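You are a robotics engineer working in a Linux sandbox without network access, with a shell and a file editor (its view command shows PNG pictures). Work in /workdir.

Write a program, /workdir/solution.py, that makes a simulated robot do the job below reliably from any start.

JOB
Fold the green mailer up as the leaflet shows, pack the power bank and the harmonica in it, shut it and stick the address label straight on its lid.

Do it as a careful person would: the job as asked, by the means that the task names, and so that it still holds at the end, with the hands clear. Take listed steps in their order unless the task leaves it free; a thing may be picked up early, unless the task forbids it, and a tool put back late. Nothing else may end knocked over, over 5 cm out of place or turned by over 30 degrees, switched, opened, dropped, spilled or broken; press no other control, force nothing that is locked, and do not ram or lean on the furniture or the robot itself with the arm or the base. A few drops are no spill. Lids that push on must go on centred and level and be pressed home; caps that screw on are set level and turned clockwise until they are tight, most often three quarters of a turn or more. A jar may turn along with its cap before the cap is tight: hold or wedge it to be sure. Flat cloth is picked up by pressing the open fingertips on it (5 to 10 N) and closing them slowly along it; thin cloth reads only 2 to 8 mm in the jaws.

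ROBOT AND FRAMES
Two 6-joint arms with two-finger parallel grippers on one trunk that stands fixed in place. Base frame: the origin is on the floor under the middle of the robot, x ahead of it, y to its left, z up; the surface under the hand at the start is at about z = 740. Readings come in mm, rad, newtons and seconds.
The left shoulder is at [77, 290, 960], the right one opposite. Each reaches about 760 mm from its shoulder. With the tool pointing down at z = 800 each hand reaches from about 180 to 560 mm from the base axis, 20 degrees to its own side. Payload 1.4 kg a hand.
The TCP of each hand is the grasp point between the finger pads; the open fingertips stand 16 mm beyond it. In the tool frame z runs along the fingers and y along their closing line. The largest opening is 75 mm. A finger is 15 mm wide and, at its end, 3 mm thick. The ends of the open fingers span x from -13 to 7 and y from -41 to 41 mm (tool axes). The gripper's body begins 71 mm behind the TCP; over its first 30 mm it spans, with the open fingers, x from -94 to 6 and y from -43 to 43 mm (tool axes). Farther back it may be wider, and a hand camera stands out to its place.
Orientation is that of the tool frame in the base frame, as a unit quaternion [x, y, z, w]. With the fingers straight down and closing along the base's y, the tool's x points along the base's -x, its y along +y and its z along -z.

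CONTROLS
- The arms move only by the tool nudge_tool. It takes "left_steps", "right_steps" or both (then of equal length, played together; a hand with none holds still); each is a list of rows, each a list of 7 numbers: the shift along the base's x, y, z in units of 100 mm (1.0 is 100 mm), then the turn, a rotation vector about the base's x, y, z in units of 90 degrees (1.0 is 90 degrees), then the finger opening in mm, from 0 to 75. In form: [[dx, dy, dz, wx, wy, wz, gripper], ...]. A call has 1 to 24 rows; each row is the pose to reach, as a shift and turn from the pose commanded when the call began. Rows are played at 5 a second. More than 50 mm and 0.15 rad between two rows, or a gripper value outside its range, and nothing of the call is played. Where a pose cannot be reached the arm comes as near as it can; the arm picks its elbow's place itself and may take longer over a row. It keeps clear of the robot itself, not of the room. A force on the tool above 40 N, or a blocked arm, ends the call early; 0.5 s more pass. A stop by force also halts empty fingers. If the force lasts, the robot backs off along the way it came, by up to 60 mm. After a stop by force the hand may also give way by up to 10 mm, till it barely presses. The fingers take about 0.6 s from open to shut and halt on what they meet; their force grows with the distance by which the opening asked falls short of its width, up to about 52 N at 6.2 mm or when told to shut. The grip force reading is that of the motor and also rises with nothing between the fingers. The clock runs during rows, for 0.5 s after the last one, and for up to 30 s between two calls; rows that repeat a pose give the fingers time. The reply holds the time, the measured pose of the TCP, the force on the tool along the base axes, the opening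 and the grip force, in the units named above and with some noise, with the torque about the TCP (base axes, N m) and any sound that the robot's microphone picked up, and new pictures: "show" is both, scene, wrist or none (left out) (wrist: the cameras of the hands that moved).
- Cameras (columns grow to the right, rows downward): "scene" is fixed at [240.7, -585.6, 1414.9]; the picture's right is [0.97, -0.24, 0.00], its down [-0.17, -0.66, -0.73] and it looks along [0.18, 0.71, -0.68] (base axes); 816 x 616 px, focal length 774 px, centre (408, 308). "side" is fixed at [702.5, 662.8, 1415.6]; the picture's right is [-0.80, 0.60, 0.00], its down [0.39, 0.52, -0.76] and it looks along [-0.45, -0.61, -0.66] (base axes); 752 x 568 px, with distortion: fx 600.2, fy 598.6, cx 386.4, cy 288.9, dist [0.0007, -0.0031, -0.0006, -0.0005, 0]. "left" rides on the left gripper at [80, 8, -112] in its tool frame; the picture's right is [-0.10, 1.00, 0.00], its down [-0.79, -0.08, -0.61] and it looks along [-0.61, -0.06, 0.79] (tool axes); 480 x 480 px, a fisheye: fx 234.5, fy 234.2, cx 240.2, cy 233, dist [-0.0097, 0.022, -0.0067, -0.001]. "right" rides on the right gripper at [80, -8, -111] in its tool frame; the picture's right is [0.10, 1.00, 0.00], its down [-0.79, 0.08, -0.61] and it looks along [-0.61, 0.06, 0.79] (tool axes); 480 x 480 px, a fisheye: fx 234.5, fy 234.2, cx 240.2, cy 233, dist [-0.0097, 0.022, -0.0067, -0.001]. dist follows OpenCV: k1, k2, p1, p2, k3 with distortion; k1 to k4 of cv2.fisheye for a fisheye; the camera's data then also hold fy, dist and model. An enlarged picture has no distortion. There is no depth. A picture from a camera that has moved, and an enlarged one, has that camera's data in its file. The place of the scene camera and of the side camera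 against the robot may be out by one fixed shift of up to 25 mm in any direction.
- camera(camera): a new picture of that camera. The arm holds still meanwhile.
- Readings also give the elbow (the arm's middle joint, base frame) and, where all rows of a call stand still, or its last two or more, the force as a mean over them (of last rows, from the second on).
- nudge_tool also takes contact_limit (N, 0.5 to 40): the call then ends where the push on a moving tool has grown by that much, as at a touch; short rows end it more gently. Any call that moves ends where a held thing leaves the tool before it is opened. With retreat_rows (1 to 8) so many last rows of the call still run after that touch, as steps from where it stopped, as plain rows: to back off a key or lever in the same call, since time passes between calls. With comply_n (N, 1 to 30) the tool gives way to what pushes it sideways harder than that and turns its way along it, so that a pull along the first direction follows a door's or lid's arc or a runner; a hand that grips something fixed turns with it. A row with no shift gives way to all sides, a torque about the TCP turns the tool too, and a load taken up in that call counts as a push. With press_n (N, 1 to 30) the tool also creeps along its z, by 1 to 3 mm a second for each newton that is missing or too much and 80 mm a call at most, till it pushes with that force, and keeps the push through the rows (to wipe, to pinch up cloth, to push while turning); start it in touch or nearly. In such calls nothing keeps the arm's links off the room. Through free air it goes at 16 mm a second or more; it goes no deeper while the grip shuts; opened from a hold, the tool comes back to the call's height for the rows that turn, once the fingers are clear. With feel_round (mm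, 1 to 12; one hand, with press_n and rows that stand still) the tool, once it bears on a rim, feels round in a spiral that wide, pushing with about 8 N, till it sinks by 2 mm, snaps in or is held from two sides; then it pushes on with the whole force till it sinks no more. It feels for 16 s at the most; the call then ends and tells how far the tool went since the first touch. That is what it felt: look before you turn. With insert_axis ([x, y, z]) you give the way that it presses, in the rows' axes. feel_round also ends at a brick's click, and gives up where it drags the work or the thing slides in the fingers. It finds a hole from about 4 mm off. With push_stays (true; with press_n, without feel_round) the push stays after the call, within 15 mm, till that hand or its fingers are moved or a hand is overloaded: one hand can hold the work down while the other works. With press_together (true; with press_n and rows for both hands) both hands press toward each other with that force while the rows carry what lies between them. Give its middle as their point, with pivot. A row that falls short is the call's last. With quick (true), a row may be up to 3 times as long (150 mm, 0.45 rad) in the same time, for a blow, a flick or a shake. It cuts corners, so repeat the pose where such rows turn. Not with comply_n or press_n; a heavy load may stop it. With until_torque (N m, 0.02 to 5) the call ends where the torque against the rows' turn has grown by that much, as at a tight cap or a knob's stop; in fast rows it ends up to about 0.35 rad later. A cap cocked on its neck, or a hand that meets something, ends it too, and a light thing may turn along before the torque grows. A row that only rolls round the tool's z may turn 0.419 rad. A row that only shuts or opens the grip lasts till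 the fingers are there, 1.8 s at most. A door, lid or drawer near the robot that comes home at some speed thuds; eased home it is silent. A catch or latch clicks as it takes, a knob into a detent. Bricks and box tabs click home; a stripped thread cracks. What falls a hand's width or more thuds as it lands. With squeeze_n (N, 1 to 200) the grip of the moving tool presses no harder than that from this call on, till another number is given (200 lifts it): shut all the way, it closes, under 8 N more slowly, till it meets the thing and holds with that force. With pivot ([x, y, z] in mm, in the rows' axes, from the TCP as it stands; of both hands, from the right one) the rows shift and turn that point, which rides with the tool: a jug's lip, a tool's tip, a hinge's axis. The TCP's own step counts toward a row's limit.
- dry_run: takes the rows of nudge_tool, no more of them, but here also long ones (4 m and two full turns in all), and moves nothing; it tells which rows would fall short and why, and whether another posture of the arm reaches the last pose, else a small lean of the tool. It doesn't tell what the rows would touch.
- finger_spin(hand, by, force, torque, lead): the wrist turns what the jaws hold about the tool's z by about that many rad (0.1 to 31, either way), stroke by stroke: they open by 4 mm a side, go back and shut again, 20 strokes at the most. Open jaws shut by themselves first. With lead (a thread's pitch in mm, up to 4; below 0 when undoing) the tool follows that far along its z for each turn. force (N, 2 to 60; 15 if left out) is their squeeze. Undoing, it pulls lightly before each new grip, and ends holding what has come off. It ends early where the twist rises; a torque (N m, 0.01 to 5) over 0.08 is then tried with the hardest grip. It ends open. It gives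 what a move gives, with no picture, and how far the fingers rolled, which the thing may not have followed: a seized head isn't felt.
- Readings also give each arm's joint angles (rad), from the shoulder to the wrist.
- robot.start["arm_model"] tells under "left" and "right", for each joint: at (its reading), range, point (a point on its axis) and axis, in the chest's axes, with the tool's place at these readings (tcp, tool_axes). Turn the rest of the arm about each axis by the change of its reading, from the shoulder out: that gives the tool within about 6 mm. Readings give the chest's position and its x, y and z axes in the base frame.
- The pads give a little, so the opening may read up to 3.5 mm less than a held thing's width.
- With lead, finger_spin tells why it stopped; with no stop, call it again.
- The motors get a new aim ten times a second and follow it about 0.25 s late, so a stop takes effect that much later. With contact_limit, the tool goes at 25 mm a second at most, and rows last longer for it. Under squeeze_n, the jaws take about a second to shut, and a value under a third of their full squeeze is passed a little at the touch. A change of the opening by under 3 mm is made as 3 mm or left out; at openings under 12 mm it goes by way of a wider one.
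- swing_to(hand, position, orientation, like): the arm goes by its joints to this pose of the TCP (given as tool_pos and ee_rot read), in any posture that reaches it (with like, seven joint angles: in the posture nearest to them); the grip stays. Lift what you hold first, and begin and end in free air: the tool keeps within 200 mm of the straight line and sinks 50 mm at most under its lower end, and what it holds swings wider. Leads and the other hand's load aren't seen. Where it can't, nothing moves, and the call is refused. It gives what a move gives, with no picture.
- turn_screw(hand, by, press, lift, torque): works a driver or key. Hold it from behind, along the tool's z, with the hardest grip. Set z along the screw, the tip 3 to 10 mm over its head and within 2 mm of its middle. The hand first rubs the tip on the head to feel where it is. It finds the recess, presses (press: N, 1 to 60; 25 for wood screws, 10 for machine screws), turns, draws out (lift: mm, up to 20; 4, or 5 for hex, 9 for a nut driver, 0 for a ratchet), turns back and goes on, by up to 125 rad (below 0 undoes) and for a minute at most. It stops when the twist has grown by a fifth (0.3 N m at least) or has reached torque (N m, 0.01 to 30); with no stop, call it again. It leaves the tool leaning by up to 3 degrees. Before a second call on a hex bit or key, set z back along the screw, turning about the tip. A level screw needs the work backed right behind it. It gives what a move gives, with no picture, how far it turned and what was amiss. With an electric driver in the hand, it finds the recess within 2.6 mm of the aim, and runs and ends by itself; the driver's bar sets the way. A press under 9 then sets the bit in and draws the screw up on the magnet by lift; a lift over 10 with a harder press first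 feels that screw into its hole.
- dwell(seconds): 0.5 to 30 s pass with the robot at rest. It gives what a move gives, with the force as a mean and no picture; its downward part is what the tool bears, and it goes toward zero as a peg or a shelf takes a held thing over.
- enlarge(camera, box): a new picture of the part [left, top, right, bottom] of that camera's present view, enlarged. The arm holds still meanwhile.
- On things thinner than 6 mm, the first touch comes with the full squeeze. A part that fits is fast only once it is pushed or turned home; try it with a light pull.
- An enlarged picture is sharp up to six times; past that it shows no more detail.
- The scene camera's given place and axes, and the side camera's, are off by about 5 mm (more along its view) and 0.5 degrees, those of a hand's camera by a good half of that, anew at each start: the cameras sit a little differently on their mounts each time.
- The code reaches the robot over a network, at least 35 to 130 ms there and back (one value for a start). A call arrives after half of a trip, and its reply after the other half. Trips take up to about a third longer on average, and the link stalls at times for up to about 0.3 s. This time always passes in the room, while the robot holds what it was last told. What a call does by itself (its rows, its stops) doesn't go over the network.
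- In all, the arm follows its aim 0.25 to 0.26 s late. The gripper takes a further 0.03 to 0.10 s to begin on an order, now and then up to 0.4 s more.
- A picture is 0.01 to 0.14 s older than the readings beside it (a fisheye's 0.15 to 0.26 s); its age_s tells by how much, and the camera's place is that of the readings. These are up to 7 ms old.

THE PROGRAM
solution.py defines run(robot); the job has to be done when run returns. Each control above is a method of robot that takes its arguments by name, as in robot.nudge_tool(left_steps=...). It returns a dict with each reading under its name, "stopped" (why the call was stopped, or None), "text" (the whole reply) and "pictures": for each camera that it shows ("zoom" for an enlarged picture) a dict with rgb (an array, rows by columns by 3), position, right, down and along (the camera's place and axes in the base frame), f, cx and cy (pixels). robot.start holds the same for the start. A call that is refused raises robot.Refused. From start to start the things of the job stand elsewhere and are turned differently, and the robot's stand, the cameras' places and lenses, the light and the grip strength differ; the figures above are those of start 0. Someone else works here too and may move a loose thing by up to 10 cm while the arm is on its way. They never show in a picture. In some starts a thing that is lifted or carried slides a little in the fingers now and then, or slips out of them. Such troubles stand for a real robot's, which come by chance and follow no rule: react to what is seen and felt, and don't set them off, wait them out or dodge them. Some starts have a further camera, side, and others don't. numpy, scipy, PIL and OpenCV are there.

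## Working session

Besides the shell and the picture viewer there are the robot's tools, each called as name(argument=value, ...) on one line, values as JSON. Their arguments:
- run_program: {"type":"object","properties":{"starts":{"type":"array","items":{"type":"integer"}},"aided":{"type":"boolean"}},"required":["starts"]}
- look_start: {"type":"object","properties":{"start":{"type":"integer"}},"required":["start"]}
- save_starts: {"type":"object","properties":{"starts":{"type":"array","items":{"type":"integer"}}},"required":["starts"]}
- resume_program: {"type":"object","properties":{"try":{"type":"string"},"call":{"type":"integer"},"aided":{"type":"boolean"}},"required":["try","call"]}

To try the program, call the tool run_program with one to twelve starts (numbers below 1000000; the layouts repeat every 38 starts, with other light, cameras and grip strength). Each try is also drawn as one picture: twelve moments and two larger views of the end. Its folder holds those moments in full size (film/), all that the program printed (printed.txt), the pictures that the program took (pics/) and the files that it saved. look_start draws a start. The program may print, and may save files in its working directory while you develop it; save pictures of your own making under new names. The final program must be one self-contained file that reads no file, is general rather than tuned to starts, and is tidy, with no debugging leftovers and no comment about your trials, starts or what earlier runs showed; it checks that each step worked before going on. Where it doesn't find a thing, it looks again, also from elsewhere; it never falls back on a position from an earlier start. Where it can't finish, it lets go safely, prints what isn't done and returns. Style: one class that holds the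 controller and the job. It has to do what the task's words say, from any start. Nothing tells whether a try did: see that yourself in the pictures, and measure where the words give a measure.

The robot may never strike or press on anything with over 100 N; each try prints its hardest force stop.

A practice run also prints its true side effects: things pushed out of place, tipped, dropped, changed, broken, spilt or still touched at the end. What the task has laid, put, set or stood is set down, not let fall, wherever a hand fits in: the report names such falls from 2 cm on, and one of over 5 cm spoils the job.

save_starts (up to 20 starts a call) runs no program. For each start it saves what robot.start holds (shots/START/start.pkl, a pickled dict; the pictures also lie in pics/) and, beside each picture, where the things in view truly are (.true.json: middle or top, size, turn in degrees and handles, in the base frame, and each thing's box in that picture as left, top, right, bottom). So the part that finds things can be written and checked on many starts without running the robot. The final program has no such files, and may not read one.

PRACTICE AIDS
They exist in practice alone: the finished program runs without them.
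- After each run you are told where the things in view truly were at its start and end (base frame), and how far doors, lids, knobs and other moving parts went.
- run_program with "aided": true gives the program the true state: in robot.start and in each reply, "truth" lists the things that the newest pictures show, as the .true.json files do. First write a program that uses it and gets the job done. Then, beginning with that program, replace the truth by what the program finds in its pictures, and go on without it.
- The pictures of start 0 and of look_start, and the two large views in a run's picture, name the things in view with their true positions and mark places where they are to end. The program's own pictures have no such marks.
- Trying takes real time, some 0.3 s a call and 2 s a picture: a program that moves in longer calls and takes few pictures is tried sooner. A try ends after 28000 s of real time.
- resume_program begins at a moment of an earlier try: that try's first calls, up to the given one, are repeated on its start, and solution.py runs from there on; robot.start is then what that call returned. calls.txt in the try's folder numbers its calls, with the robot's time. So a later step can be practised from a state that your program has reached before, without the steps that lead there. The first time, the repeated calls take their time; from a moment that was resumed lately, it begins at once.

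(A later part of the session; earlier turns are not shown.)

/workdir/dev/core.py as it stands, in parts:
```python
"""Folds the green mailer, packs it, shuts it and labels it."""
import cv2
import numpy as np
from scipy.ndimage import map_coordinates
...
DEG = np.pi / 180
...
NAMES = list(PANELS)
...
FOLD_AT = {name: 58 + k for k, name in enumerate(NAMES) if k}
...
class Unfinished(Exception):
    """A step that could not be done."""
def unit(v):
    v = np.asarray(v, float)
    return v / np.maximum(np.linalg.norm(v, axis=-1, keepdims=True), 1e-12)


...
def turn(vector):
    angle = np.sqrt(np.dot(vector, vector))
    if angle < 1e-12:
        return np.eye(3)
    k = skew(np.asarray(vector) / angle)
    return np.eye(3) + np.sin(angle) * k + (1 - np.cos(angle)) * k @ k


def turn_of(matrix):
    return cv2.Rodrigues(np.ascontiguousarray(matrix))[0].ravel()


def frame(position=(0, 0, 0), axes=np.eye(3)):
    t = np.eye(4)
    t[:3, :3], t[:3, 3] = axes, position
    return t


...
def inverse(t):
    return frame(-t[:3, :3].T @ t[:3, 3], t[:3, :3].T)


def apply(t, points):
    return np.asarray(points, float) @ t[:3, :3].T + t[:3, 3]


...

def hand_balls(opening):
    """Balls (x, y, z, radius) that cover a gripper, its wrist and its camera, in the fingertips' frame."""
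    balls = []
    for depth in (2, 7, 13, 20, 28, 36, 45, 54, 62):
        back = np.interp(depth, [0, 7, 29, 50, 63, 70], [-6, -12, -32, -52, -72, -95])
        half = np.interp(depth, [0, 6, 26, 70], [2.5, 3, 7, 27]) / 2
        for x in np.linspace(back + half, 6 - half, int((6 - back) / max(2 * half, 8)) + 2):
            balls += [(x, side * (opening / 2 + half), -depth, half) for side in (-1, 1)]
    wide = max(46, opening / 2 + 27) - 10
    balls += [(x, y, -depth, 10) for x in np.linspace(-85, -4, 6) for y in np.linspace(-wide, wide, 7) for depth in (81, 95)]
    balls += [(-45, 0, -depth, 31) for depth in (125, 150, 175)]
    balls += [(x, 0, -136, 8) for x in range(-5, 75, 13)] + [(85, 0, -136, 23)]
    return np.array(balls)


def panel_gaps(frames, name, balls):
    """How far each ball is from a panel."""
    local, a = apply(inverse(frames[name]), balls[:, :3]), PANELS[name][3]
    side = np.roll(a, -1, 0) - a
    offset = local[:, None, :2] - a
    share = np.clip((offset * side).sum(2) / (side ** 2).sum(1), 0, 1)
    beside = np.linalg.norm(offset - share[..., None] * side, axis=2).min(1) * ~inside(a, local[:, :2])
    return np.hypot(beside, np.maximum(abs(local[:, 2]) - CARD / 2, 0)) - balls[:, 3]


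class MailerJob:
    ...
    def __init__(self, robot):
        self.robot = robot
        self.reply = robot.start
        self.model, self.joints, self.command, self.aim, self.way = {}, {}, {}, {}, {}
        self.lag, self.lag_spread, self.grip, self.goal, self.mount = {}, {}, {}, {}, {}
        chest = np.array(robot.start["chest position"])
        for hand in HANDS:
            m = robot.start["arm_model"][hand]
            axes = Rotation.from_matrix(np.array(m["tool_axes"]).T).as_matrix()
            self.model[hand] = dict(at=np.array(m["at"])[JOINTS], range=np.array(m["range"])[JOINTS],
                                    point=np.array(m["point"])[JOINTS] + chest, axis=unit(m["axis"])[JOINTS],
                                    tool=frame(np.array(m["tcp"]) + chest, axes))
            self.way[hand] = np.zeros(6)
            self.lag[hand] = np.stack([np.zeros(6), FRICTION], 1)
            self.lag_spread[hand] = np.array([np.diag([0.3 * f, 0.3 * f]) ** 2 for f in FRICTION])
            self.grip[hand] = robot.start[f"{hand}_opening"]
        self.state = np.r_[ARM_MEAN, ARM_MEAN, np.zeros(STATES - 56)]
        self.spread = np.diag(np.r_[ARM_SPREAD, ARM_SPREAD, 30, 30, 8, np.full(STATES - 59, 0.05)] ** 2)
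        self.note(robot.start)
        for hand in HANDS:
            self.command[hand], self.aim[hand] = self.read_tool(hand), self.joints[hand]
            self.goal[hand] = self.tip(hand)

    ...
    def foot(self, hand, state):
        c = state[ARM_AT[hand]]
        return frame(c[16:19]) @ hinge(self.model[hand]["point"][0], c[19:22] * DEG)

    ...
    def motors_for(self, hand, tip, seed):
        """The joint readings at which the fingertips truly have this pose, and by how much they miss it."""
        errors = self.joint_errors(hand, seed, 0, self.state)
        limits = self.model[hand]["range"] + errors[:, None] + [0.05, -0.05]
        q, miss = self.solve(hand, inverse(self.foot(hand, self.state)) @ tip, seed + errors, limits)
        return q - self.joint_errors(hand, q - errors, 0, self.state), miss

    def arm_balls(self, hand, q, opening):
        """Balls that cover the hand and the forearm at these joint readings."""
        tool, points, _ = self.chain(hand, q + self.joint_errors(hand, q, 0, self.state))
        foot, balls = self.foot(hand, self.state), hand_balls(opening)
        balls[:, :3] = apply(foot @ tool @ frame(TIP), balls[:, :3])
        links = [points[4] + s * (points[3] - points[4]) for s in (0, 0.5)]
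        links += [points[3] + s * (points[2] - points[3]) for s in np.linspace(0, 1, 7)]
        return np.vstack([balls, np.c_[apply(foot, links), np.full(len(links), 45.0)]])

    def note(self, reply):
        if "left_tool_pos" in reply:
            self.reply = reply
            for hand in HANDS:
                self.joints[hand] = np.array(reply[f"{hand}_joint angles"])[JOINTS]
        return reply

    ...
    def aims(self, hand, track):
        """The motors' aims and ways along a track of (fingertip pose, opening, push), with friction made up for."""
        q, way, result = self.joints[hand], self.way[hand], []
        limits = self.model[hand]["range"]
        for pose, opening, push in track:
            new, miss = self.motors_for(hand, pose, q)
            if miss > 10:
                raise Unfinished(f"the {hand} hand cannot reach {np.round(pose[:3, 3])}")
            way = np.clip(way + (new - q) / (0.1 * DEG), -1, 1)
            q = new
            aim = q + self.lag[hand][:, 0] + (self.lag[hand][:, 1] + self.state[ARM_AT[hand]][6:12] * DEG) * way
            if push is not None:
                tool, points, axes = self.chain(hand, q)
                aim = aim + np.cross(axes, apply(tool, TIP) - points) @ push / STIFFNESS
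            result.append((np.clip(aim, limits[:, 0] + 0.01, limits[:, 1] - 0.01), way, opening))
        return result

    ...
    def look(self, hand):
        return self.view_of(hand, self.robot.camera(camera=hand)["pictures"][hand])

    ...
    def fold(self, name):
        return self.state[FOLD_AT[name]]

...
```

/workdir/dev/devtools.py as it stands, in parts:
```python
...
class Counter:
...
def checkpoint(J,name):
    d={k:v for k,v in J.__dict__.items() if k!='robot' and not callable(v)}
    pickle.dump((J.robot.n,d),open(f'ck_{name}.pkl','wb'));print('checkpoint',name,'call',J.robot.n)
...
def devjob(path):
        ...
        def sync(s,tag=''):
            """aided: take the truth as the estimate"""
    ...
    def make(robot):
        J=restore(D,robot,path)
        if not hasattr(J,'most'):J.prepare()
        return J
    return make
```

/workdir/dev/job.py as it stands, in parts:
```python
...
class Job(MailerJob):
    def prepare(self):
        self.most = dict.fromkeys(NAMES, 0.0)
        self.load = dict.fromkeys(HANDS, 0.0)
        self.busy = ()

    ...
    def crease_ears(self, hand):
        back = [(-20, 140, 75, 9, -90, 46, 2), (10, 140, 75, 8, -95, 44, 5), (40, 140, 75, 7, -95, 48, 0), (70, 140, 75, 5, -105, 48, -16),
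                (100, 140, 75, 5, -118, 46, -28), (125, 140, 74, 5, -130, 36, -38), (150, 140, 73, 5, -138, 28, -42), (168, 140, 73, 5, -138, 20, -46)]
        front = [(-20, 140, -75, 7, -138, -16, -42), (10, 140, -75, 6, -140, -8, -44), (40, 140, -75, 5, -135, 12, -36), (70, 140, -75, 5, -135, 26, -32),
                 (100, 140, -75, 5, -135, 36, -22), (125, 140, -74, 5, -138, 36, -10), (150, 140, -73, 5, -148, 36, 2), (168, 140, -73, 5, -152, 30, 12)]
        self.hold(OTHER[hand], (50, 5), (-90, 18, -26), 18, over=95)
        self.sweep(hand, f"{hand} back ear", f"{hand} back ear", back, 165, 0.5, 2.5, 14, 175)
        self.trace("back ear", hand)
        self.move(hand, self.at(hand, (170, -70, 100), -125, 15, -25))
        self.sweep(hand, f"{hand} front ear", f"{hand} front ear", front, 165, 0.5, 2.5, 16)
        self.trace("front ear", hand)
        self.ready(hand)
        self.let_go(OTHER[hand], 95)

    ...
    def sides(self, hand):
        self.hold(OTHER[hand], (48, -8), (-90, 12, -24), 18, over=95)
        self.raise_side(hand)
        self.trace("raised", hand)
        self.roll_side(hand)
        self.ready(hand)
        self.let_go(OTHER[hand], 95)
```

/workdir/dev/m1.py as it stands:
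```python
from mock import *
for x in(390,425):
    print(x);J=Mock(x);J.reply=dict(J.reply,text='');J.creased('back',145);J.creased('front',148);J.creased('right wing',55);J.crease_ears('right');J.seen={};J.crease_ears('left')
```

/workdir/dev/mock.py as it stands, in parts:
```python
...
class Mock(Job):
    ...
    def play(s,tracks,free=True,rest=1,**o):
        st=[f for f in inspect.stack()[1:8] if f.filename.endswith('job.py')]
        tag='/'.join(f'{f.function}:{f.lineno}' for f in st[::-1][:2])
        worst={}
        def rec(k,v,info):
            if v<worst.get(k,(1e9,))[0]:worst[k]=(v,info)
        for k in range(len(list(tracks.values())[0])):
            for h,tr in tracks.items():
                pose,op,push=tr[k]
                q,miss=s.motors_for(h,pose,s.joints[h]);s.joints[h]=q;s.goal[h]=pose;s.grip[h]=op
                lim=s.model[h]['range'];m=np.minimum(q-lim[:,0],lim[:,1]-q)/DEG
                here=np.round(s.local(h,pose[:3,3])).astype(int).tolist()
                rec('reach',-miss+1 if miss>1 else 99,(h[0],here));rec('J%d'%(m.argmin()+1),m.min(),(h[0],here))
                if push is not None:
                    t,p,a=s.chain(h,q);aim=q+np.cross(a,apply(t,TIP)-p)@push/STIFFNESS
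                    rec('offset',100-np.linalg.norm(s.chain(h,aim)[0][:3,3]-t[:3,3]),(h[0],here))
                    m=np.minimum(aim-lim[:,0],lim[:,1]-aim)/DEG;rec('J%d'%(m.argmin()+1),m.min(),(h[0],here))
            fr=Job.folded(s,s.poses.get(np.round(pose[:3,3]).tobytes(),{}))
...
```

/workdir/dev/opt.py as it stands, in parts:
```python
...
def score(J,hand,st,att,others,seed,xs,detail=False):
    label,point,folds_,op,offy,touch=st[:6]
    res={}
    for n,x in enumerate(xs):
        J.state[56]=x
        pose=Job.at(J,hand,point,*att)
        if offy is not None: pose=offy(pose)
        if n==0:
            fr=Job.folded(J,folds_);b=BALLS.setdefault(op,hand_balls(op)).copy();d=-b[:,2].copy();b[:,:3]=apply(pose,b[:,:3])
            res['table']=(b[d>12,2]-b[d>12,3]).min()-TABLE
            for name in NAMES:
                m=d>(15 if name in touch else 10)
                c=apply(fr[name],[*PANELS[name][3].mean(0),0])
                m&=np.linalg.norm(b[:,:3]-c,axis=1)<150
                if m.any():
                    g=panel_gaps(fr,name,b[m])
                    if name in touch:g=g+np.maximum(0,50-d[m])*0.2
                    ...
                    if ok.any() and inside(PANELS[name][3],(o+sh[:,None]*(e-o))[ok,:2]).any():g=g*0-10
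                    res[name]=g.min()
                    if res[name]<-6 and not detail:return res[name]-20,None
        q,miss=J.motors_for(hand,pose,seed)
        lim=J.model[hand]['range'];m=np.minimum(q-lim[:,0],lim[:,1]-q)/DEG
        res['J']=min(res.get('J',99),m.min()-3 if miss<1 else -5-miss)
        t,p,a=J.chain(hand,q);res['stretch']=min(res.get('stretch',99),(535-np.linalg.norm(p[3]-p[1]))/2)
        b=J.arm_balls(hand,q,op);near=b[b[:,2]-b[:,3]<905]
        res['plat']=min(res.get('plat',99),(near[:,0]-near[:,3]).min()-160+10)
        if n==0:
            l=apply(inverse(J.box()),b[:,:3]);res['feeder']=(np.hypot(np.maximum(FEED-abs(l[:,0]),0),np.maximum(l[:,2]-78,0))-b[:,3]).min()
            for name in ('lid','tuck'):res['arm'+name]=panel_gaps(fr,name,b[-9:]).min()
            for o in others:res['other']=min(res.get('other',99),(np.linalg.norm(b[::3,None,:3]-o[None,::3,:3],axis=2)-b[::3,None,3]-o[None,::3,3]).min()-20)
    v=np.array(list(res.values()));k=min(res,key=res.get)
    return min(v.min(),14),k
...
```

```bash
cd /workdir; python3 - <<'E'
s=open('dev/core.py').read()
s=s.replace('''def panel_gaps(frames, name, balls):''','''def block_gaps(block, balls):
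    """How far each ball is from a block (pose, half sizes), and the direction away from it."""
    pose, half = block
    local = apply(inverse(pose), balls[:, :3])
    over = abs(local) - half
    outside = np.maximum(over, 0) + 1e-6 * (over == over.max(1, keepdims=True))
    gaps = np.linalg.norm(outside, axis=1) + np.minimum(over.max(1), 0) - balls[:, 3]
    return gaps, unit(outside * np.sign(local)) @ pose[:3, :3].T


def panel_gaps(frames, name, balls):''')
s=s.replace('''def hand_balls(opening):''','''@functools.lru_cache(maxsize=None)
def hand_balls(opening):''').replace("import cv2\n","import functools\n\nimport cv2\n")
s=s.replace("foot, balls = self.foot(hand, self.state), hand_balls(opening)\n","foot, balls = self.foot(hand, self.state), hand_balls(round(opening)).copy()\n")
s=s.replace('''    def note(self, reply):''','''    def blocks(self, hand):
        """What a hand has to keep clear of, each with its margin: the robot's own platform and the things seen."""
        return [(self.foot(hand, self.state) @ frame([-40, 0, 700]), np.array([214, 900, 206.0])), *self.obstacles.values()]

    def leaned_clear(self, hand, pose, opening):
        """The pose, leaned about the fingertips as far as it takes to clear the blocks."""
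        shape = hand_balls(round(opening))
        shape, blocks = shape[shape[:, 2] < -40], self.blocks(hand)
        for _ in range(16):
            balls = np.c_[apply(pose, shape[:, :3]), shape[:, 3]]
            gaps, away = min((block_gaps(block, balls) for block in blocks), key=lambda result: result[0].min())
            k = gaps.argmin()
            if gaps[k] > -0.5:
                return pose
            lever = np.cross(balls[k, :3] - pose[:3, 3], away[k])
            pose = frame(pose[:3, 3], turn(unit(lever) * min(-gaps[k] / np.linalg.norm(lever), 1.5 * DEG)) @ pose[:3, :3])
        if gaps[k] < -6:
            raise Unfinished(f"the {hand} hand has no room at {np.round(pose[:3, 3])}")
        return pose

    def note(self, reply):''')
s=s.replace("new, miss = self.motors_for(hand, pose, q)","new, miss = self.motors_for(hand, self.leaned_clear(hand, pose, opening), q)")
s=s.replace("        chest = np.array(robot.start","        self.obstacles = {}\n        chest = np.array(robot.start")
open('dev/core.py','w').write(s)
s=open('dev/job.py').read()
s=s.replace("(-20, 140, -75, 7, -138, -16, -42), (10, 140, -75, 6, -140, -8, -44), (40, 140, -75, 5, -135, 12, -36), (70, 140, -75, 5, -135, 26, -32)","(-20, 140, -75, 12, -138, -8, -28), (10, 140, -75, 8, -140, -2, -32), (40, 140, -75, 5, -135, 12, -32), (70, 140, -75, 5, -135, 26, -30)")
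s=s.replace("(168, 140, 73, 5, -138, 20, -46)","(168, 140, 73, 5, -130, 18, -48)")
open('dev/job.py','w').write(s)
s=open('dev/devtools.py').read()
s=s.replace("        if not hasattr(J,'most'):J.prepare()\n","""        if not hasattr(J,'most'):J.prepare()
        if not J.__dict__.get('obstacles'):J.obstacles={'feeder':(job.frame([392,-348,778],job.turn([0,0,np.radians(-85)])),np.array([68,78,46.]))}
""")
open('dev/devtools.py','w').write(s)
s=open('dev/mock.py').read()
s=s.replace("q,miss=s.motors_for(h,pose,s.joints[h]);","p2=s.leaned_clear(h,pose,op);rec('leaned',5-np.linalg.norm(turn_of(p2[:3,:3]@pose[:3,:3].T))/DEG,(h[0],np.round(s.local(h,pose[:3,3])).tolist()));q,miss=s.motors_for(h,p2,s.joints[h]);")
open('dev/mock.py','w').write(s)
s=open('dev/opt.py').read()
s=s.replace("BALLS.setdefault(op,hand_balls(op))","BALLS.setdefault(op,hand_balls(round(op)))").replace("-160+10)","-174+10)")
open('dev/opt.py','w').write(s)
E
cd dev; python3 m1.py | cut -c14- | head -9; cd ..
cat > solution.py <<'E'
import sys
sys.path.insert(0,'/workdir/dev')
from job import *
from devtools import *
def run(robot):
    J=devjob('/workdir/runs/037_start29/ck_c.pkl')(robot)
    J.state[FOLD_AT['back']]=79;J.state[FOLD_AT['left back ear']]=-2.4;J.state[FOLD_AT['right back ear']]=-4
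    J.quiet=True
    J.crease_ears('right');J.look('right');J.sync('ears');checkpoint(J,'d')
    J.crease_ears('left');J.look('left');J.sync('ears');checkpoint(J,'e')
    if min(J.fold(n) for n in NAMES if 'ear' in n)<70:return
    J.quiet=False
    J.sides('left');J.look('left');J.sync('side');checkpoint(J,'f')
E
```

```text
:268/hold:73 offset -5 ('l',[50,5,3])
:269/sweep:156 r:right back ear -4 ([2,4,-28],[137,80,14])
:269/sweep:156 r:feeder -12 [171,88,12]
:269/sweep:157 r:right wing 5 ([-69,36,-81],[68,37,20])
:269/sweep:157 r:right wing -5 ([-85,36,-81],[65,41,19])
:272/sweep:155 leaned 4 ('r',[134.0,-88.0,93.0])
:272/sweep:156 r:right front ear -1 ([-22,4,-28],[135,-83,14])
:268/hold:73 offset -5 ('r',[50,5,3])
```

resume_program(try="runs/037_start29", call=151, aided=true)

```text
start 29: the program crashed; ended at 489 s after 122 calls; force stops 1, the hardest at 40 N; side effects: parcel is still touched; parcel left front ear is still touched; picture: runs/043_start29/film.png
truly, at the start (base frame, mm): green mailer middle [404.0, -6.0, 741.0], turned -78.0 degrees; power bank middle [446.0, 327.0, 749.0], turned -57.0 degrees; green mailer inside top [408.0, -6.0, 743.0], turned -78.0 degrees; harmonica middle [325.0, 286.0, 749.0], turned -133.0 degrees; address label middle [359.0, -351.0, 815.0], turned -85.0 degrees; green mailer right front ear middle [345.0, -148.0, 741.0], turned to -0.0 degrees (shut 90.0, open 0.0); green mailer left inner wall middle [364.0, 186.0, 741.0], turned to 0.0 degrees (shut 90.0, open 0.0); green mailer left wall top middle [370.0, 155.0, 741.0], turned to 0.0 degrees (shut 90.0, open 0.0); green mailer front wall middle [318.0, -24.0, 741.0], turned to 0.0 degrees (shut 90.0, open 0.0); green mailer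 left outer wall middle [377.0, 123.0, 741.0], turned to -0.0 degrees (shut 90.0, open 0.0); green mailer right outer wall middle [431.0, -136.0, 741.0], turned to -0.0 degrees (shut 90.0, open 0.0); green mailer right wall top middle [438.0, -168.0, 741.0], turned to 0.0 degrees (shut 90.0, open 0.0); green mailer left back ear middle [463.0, 135.0, 741.0], turned to 0.0 degrees (shut 90.0, open 0.0); green mailer right inner wall middle [445.0, -199.0, 741.0], turned to 0.0 degrees (shut 90.0, open 0.0); green mailer left front ear middle [293.0, 99.0, 741.0], turned to -0.0 degrees (shut 90.0, open 0.0); green mailer right back ear middle [515.0, -112.0, 741.0], turned to 0.0 degrees (shut 90.0, open 0.0)
truly, at the end (base frame, mm): green mailer middle [394.0, -10.0, 741.0], turned -88.0 degrees; power bank middle [446.0, 327.0, 749.0], turned -57.0 degrees; green mailer inside top [398.0, -10.0, 743.0], turned -88.0 degrees; harmonica middle [322.0, 283.0, 749.0], turned -134.0 degrees; address label middle [359.0, -351.0, 815.0], turned -85.0 degrees; green mailer left front ear middle [347.0, 89.0, 776.0], turned to 88.9 degrees (shut 90.0, open 0.0); green mailer left outer wall middle [390.0, 123.0, 742.0], turned to 0.0 degrees (shut 90.0, open 0.0); green mailer right front ear middle [353.0, -111.0, 776.0], turned to 89.4 degrees (shut 90.0, open 0.0); green mailer left wall top middle [389.0, 155.0, 742.0], turned to -0.1 degrees (shut 90.0, open 0.0); green mailer left back ear middle [442.0, 97.0, 778.0], turned to 76.8 degrees (shut 90.0, open 0.0); green mailer front wall middle [325.0, -12.0, 769.0], turned to 69.9 degrees (shut 90.0, open 0.0); green mailer right outer wall middle [398.0, -142.0, 742.0], turned to 0.1 degrees (shut 90.0, open 0.0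); green mailer right back ear middle [448.0, -110.0, 779.0], turned to 85.0 degrees (shut 90.0, open 0.0); green mailer left inner wall middle [388.0, 187.0, 742.0], turned to 0.1 degrees (shut 90.0, open 0.0); green mailer back wall middle [468.0, -8.0, 767.0], turned to 59.1 degrees (shut 90.0, open 0.0); green mailer right wall top middle [399.0, -175.0, 742.0], turned to 0.3 degrees (shut 90.0, open 0.0)
truly, parts that move: green mailer right front ear turns from 90 (shut) to 0 (open) degrees: -0 at the start, -4.2 to 162.1 on the way, 89.4 at the end; green mailer left inner wall turns from 90 (shut) to 0 (open) degrees: 0 at the start, -0.2 to 3.8 on the way, 0.1 at the end; green mailer left wall top turns from 90 (shut) to 0 (open) degrees: 0 at the start, -0.3 to 4.2 on the way, -0.1 at the end; green mailer front wall turns from 90 (shut) to 0 (open) degrees: 0 at the start, 0 to 84.6 on the way, 69.9 at the end; green mailer left outer wall turns from 90 (shut) to 0 (open) degrees: -0 at the start, -0 to 4.8 on the way, 0 at the end; green mailer right outer wall turns from 90 (shut) to 0 (open) degrees: -0 at the start, -0 to 0.1 on the way, 0.1 at the end; green mailer right wall top turns from 90 (shut) to 0 (open) degrees: 0 at the start, 0 to 0.4 on the way, 0.3 at the end; green mailer left back ear turns from 90 (shut) to 0 (open) degrees: 0 at the start, -2.4 to 145.6 on the way, 76.8 at the end
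390.0, -6.0, 741.0] -87.0 0 {'Rfront ear': 89.6, 'Lfront ear': 90.2, 'Lback ear': 76.9, 'Rback ear': 85.2, 'back': 58.5, 'front': 70.1}
checkpoint e call 232
#244 loaded [233.2  -4.4   2.2] err [ 4.6 -4.4  2.2] {Rfrontear:90,front:70,Rbackear:85,back:58,Lfrontear:90,Lbackear:77}
   [112.3   1.0  19.0] 9.6 1.5 {Linner:4,Rfrontear:90,Ltop:4,front:70,Rbackear:85,Louter:5,back:58,Lfrontear:90,Lbackear:77};   [98.6  4.3 40.9] 22.5 1.1 {};#247 lifted err [-1.2 -1.8 -2.8] {Rfrontear:90,front:70,Rbackear:85,back:58,Lfrontear:90,Lbackear:77}
   19.1 4.9 1 {back:59,box:(6,4,-1,0)};   40.6 -5.2 1.9 {};   57.7 -0.9 1.0 {};   74.9 -2.8 0.8 {};   92.0 -0.9 0.3 {};#256 raised err [-0.5 -0.8 -0.6] {Rfrontear:90,front:70,Rbackear:85,back:59,Lfrontear:90,box:(6,4,-1,0)}
   51.4 -3.3 0.5 {};   67.4 1.0 0.0 {};   83.4 -0.9 0.2 {};   99.4 1.8 0.0 {};   115.4 -0.9 0.3 {};   131.4 0.1 0.2 {};   147.4 0.9 0.2 {};   163.4 0.8 0.4 {};   179.4 0.4 0.5 {};   195.4 2.9 0.6 {};   211.4 1.4 1.1 {box:(5,4,-1,0)};   227.4 1.1 1.3 {};   243.4 0.7 1.5 {};   259.4 0.5 1.7 {};#272 rolled err [-9.0  0.3  0.5] {Lfrontear:90,Rfrontear:90,Lbackear:77,front:70,Rbackear:85,back:59,box:(5,4,-1,0)}
NOTE 489.0 stopped in row 3 (right hand): the force on the tool passed its limit at 40 N (the readings are from after the stop); the commanded pose is now the measured one ['stopped in row 3 (right hand): the force on the tool passed its limit at 40 N (the readings are from after the stop); the commanded pose is now the measured one']
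Traceback (most recent call last):
  File "solution.py", line 13, in run
    J.sides('left');J.look('left');J.sync('side');checkpoint(J,'f')
    ~~~~~~~^^^^^^^^
  File "/workdir/dev/job.py", line 317, in sides
    self.roll_side(hand)
    ~~~~~~~~~~~~~~^^^^^^
  File "/workdir/dev/job.py", line 306, in roll_side
    self.play({hand: [(pose, opening, -UP) for opening in (12, 6, 0, 0, 0)]}, False)
    ~~~~~~~~~^^^^^^^^^^^^^^^^^^^^^^^^^^^^^^^^^^^^^^^^^^^^^^^^^^^^^^^^^^^^^^^^^^^^^^^
  File "/workdir/dev/core.py", line 361, in play
    if not self.send(rows[first:first + 24], options):
           ~~~~~~~~~^^^^^^^^^^^^^^^^^^^^^^^^^^^^^^^^^
  File "/workdir/dev/core.py", line 389, in send
    raise Unfinished("a hand met something")
core.Unfinished: a hand met something
```

```bash
cd /workdir; ls dev runs | head -100; wc -l dev/*.py
```

```text
dev:
__pycache__
cam.py
core.py
devtools.py
fits005.pkl
fits007.pkl
flat.py
job.py
kin.py
lay.py
leaf.py
m1.py
mock.py
mont.py
o1.py
opt.py
summ.py
t1.py
t10.py
t11.py
t12.py
t2.py
t3.py
t4.py
t5.py
t6.py
t7.py
t8.py
t9.py

runs:
003_start0
004_start0
005_start0
006_start0
007_start22
007_start28
008_start28
009_start28
010_start28
011_start29
012_start29
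013_start29
014_start29
015_start29
016_start29
017_start29
018_start29
019_start29
020_start29
021_start29
022_start29
023_start29
024_start29
025_start29
026_start29
027_start29
028_start29
029_start29
030_start29
031_start29
032_start29
033_start29
034_start29
035_start29
036_start29
037_start29
038_start29
039_start29
040_start29
041_start29
042_start29
043_start29
   27 dev/cam.py
  574 dev/core.py
   99 dev/devtools.py
   51 dev/flat.py
  319 dev/job.py
   38 dev/kin.py
   18 dev/lay.py
    3 dev/leaf.py
    3 dev/m1.py
   54 dev/mock.py
   17 dev/mont.py
   11 dev/o1.py
   57 dev/opt.py
   11 dev/summ.py
    7 dev/t1.py
   20 dev/t10.py
   18 dev/t11.py
   17 dev/t12.py
   18 dev/t2.py
   16 dev/t3.py
   28 dev/t4.py
   33 dev/t5.py
   22 dev/t6.py
   35 dev/t7.py
   18 dev/t8.py
   16 dev/t9.py
 1530 total
```

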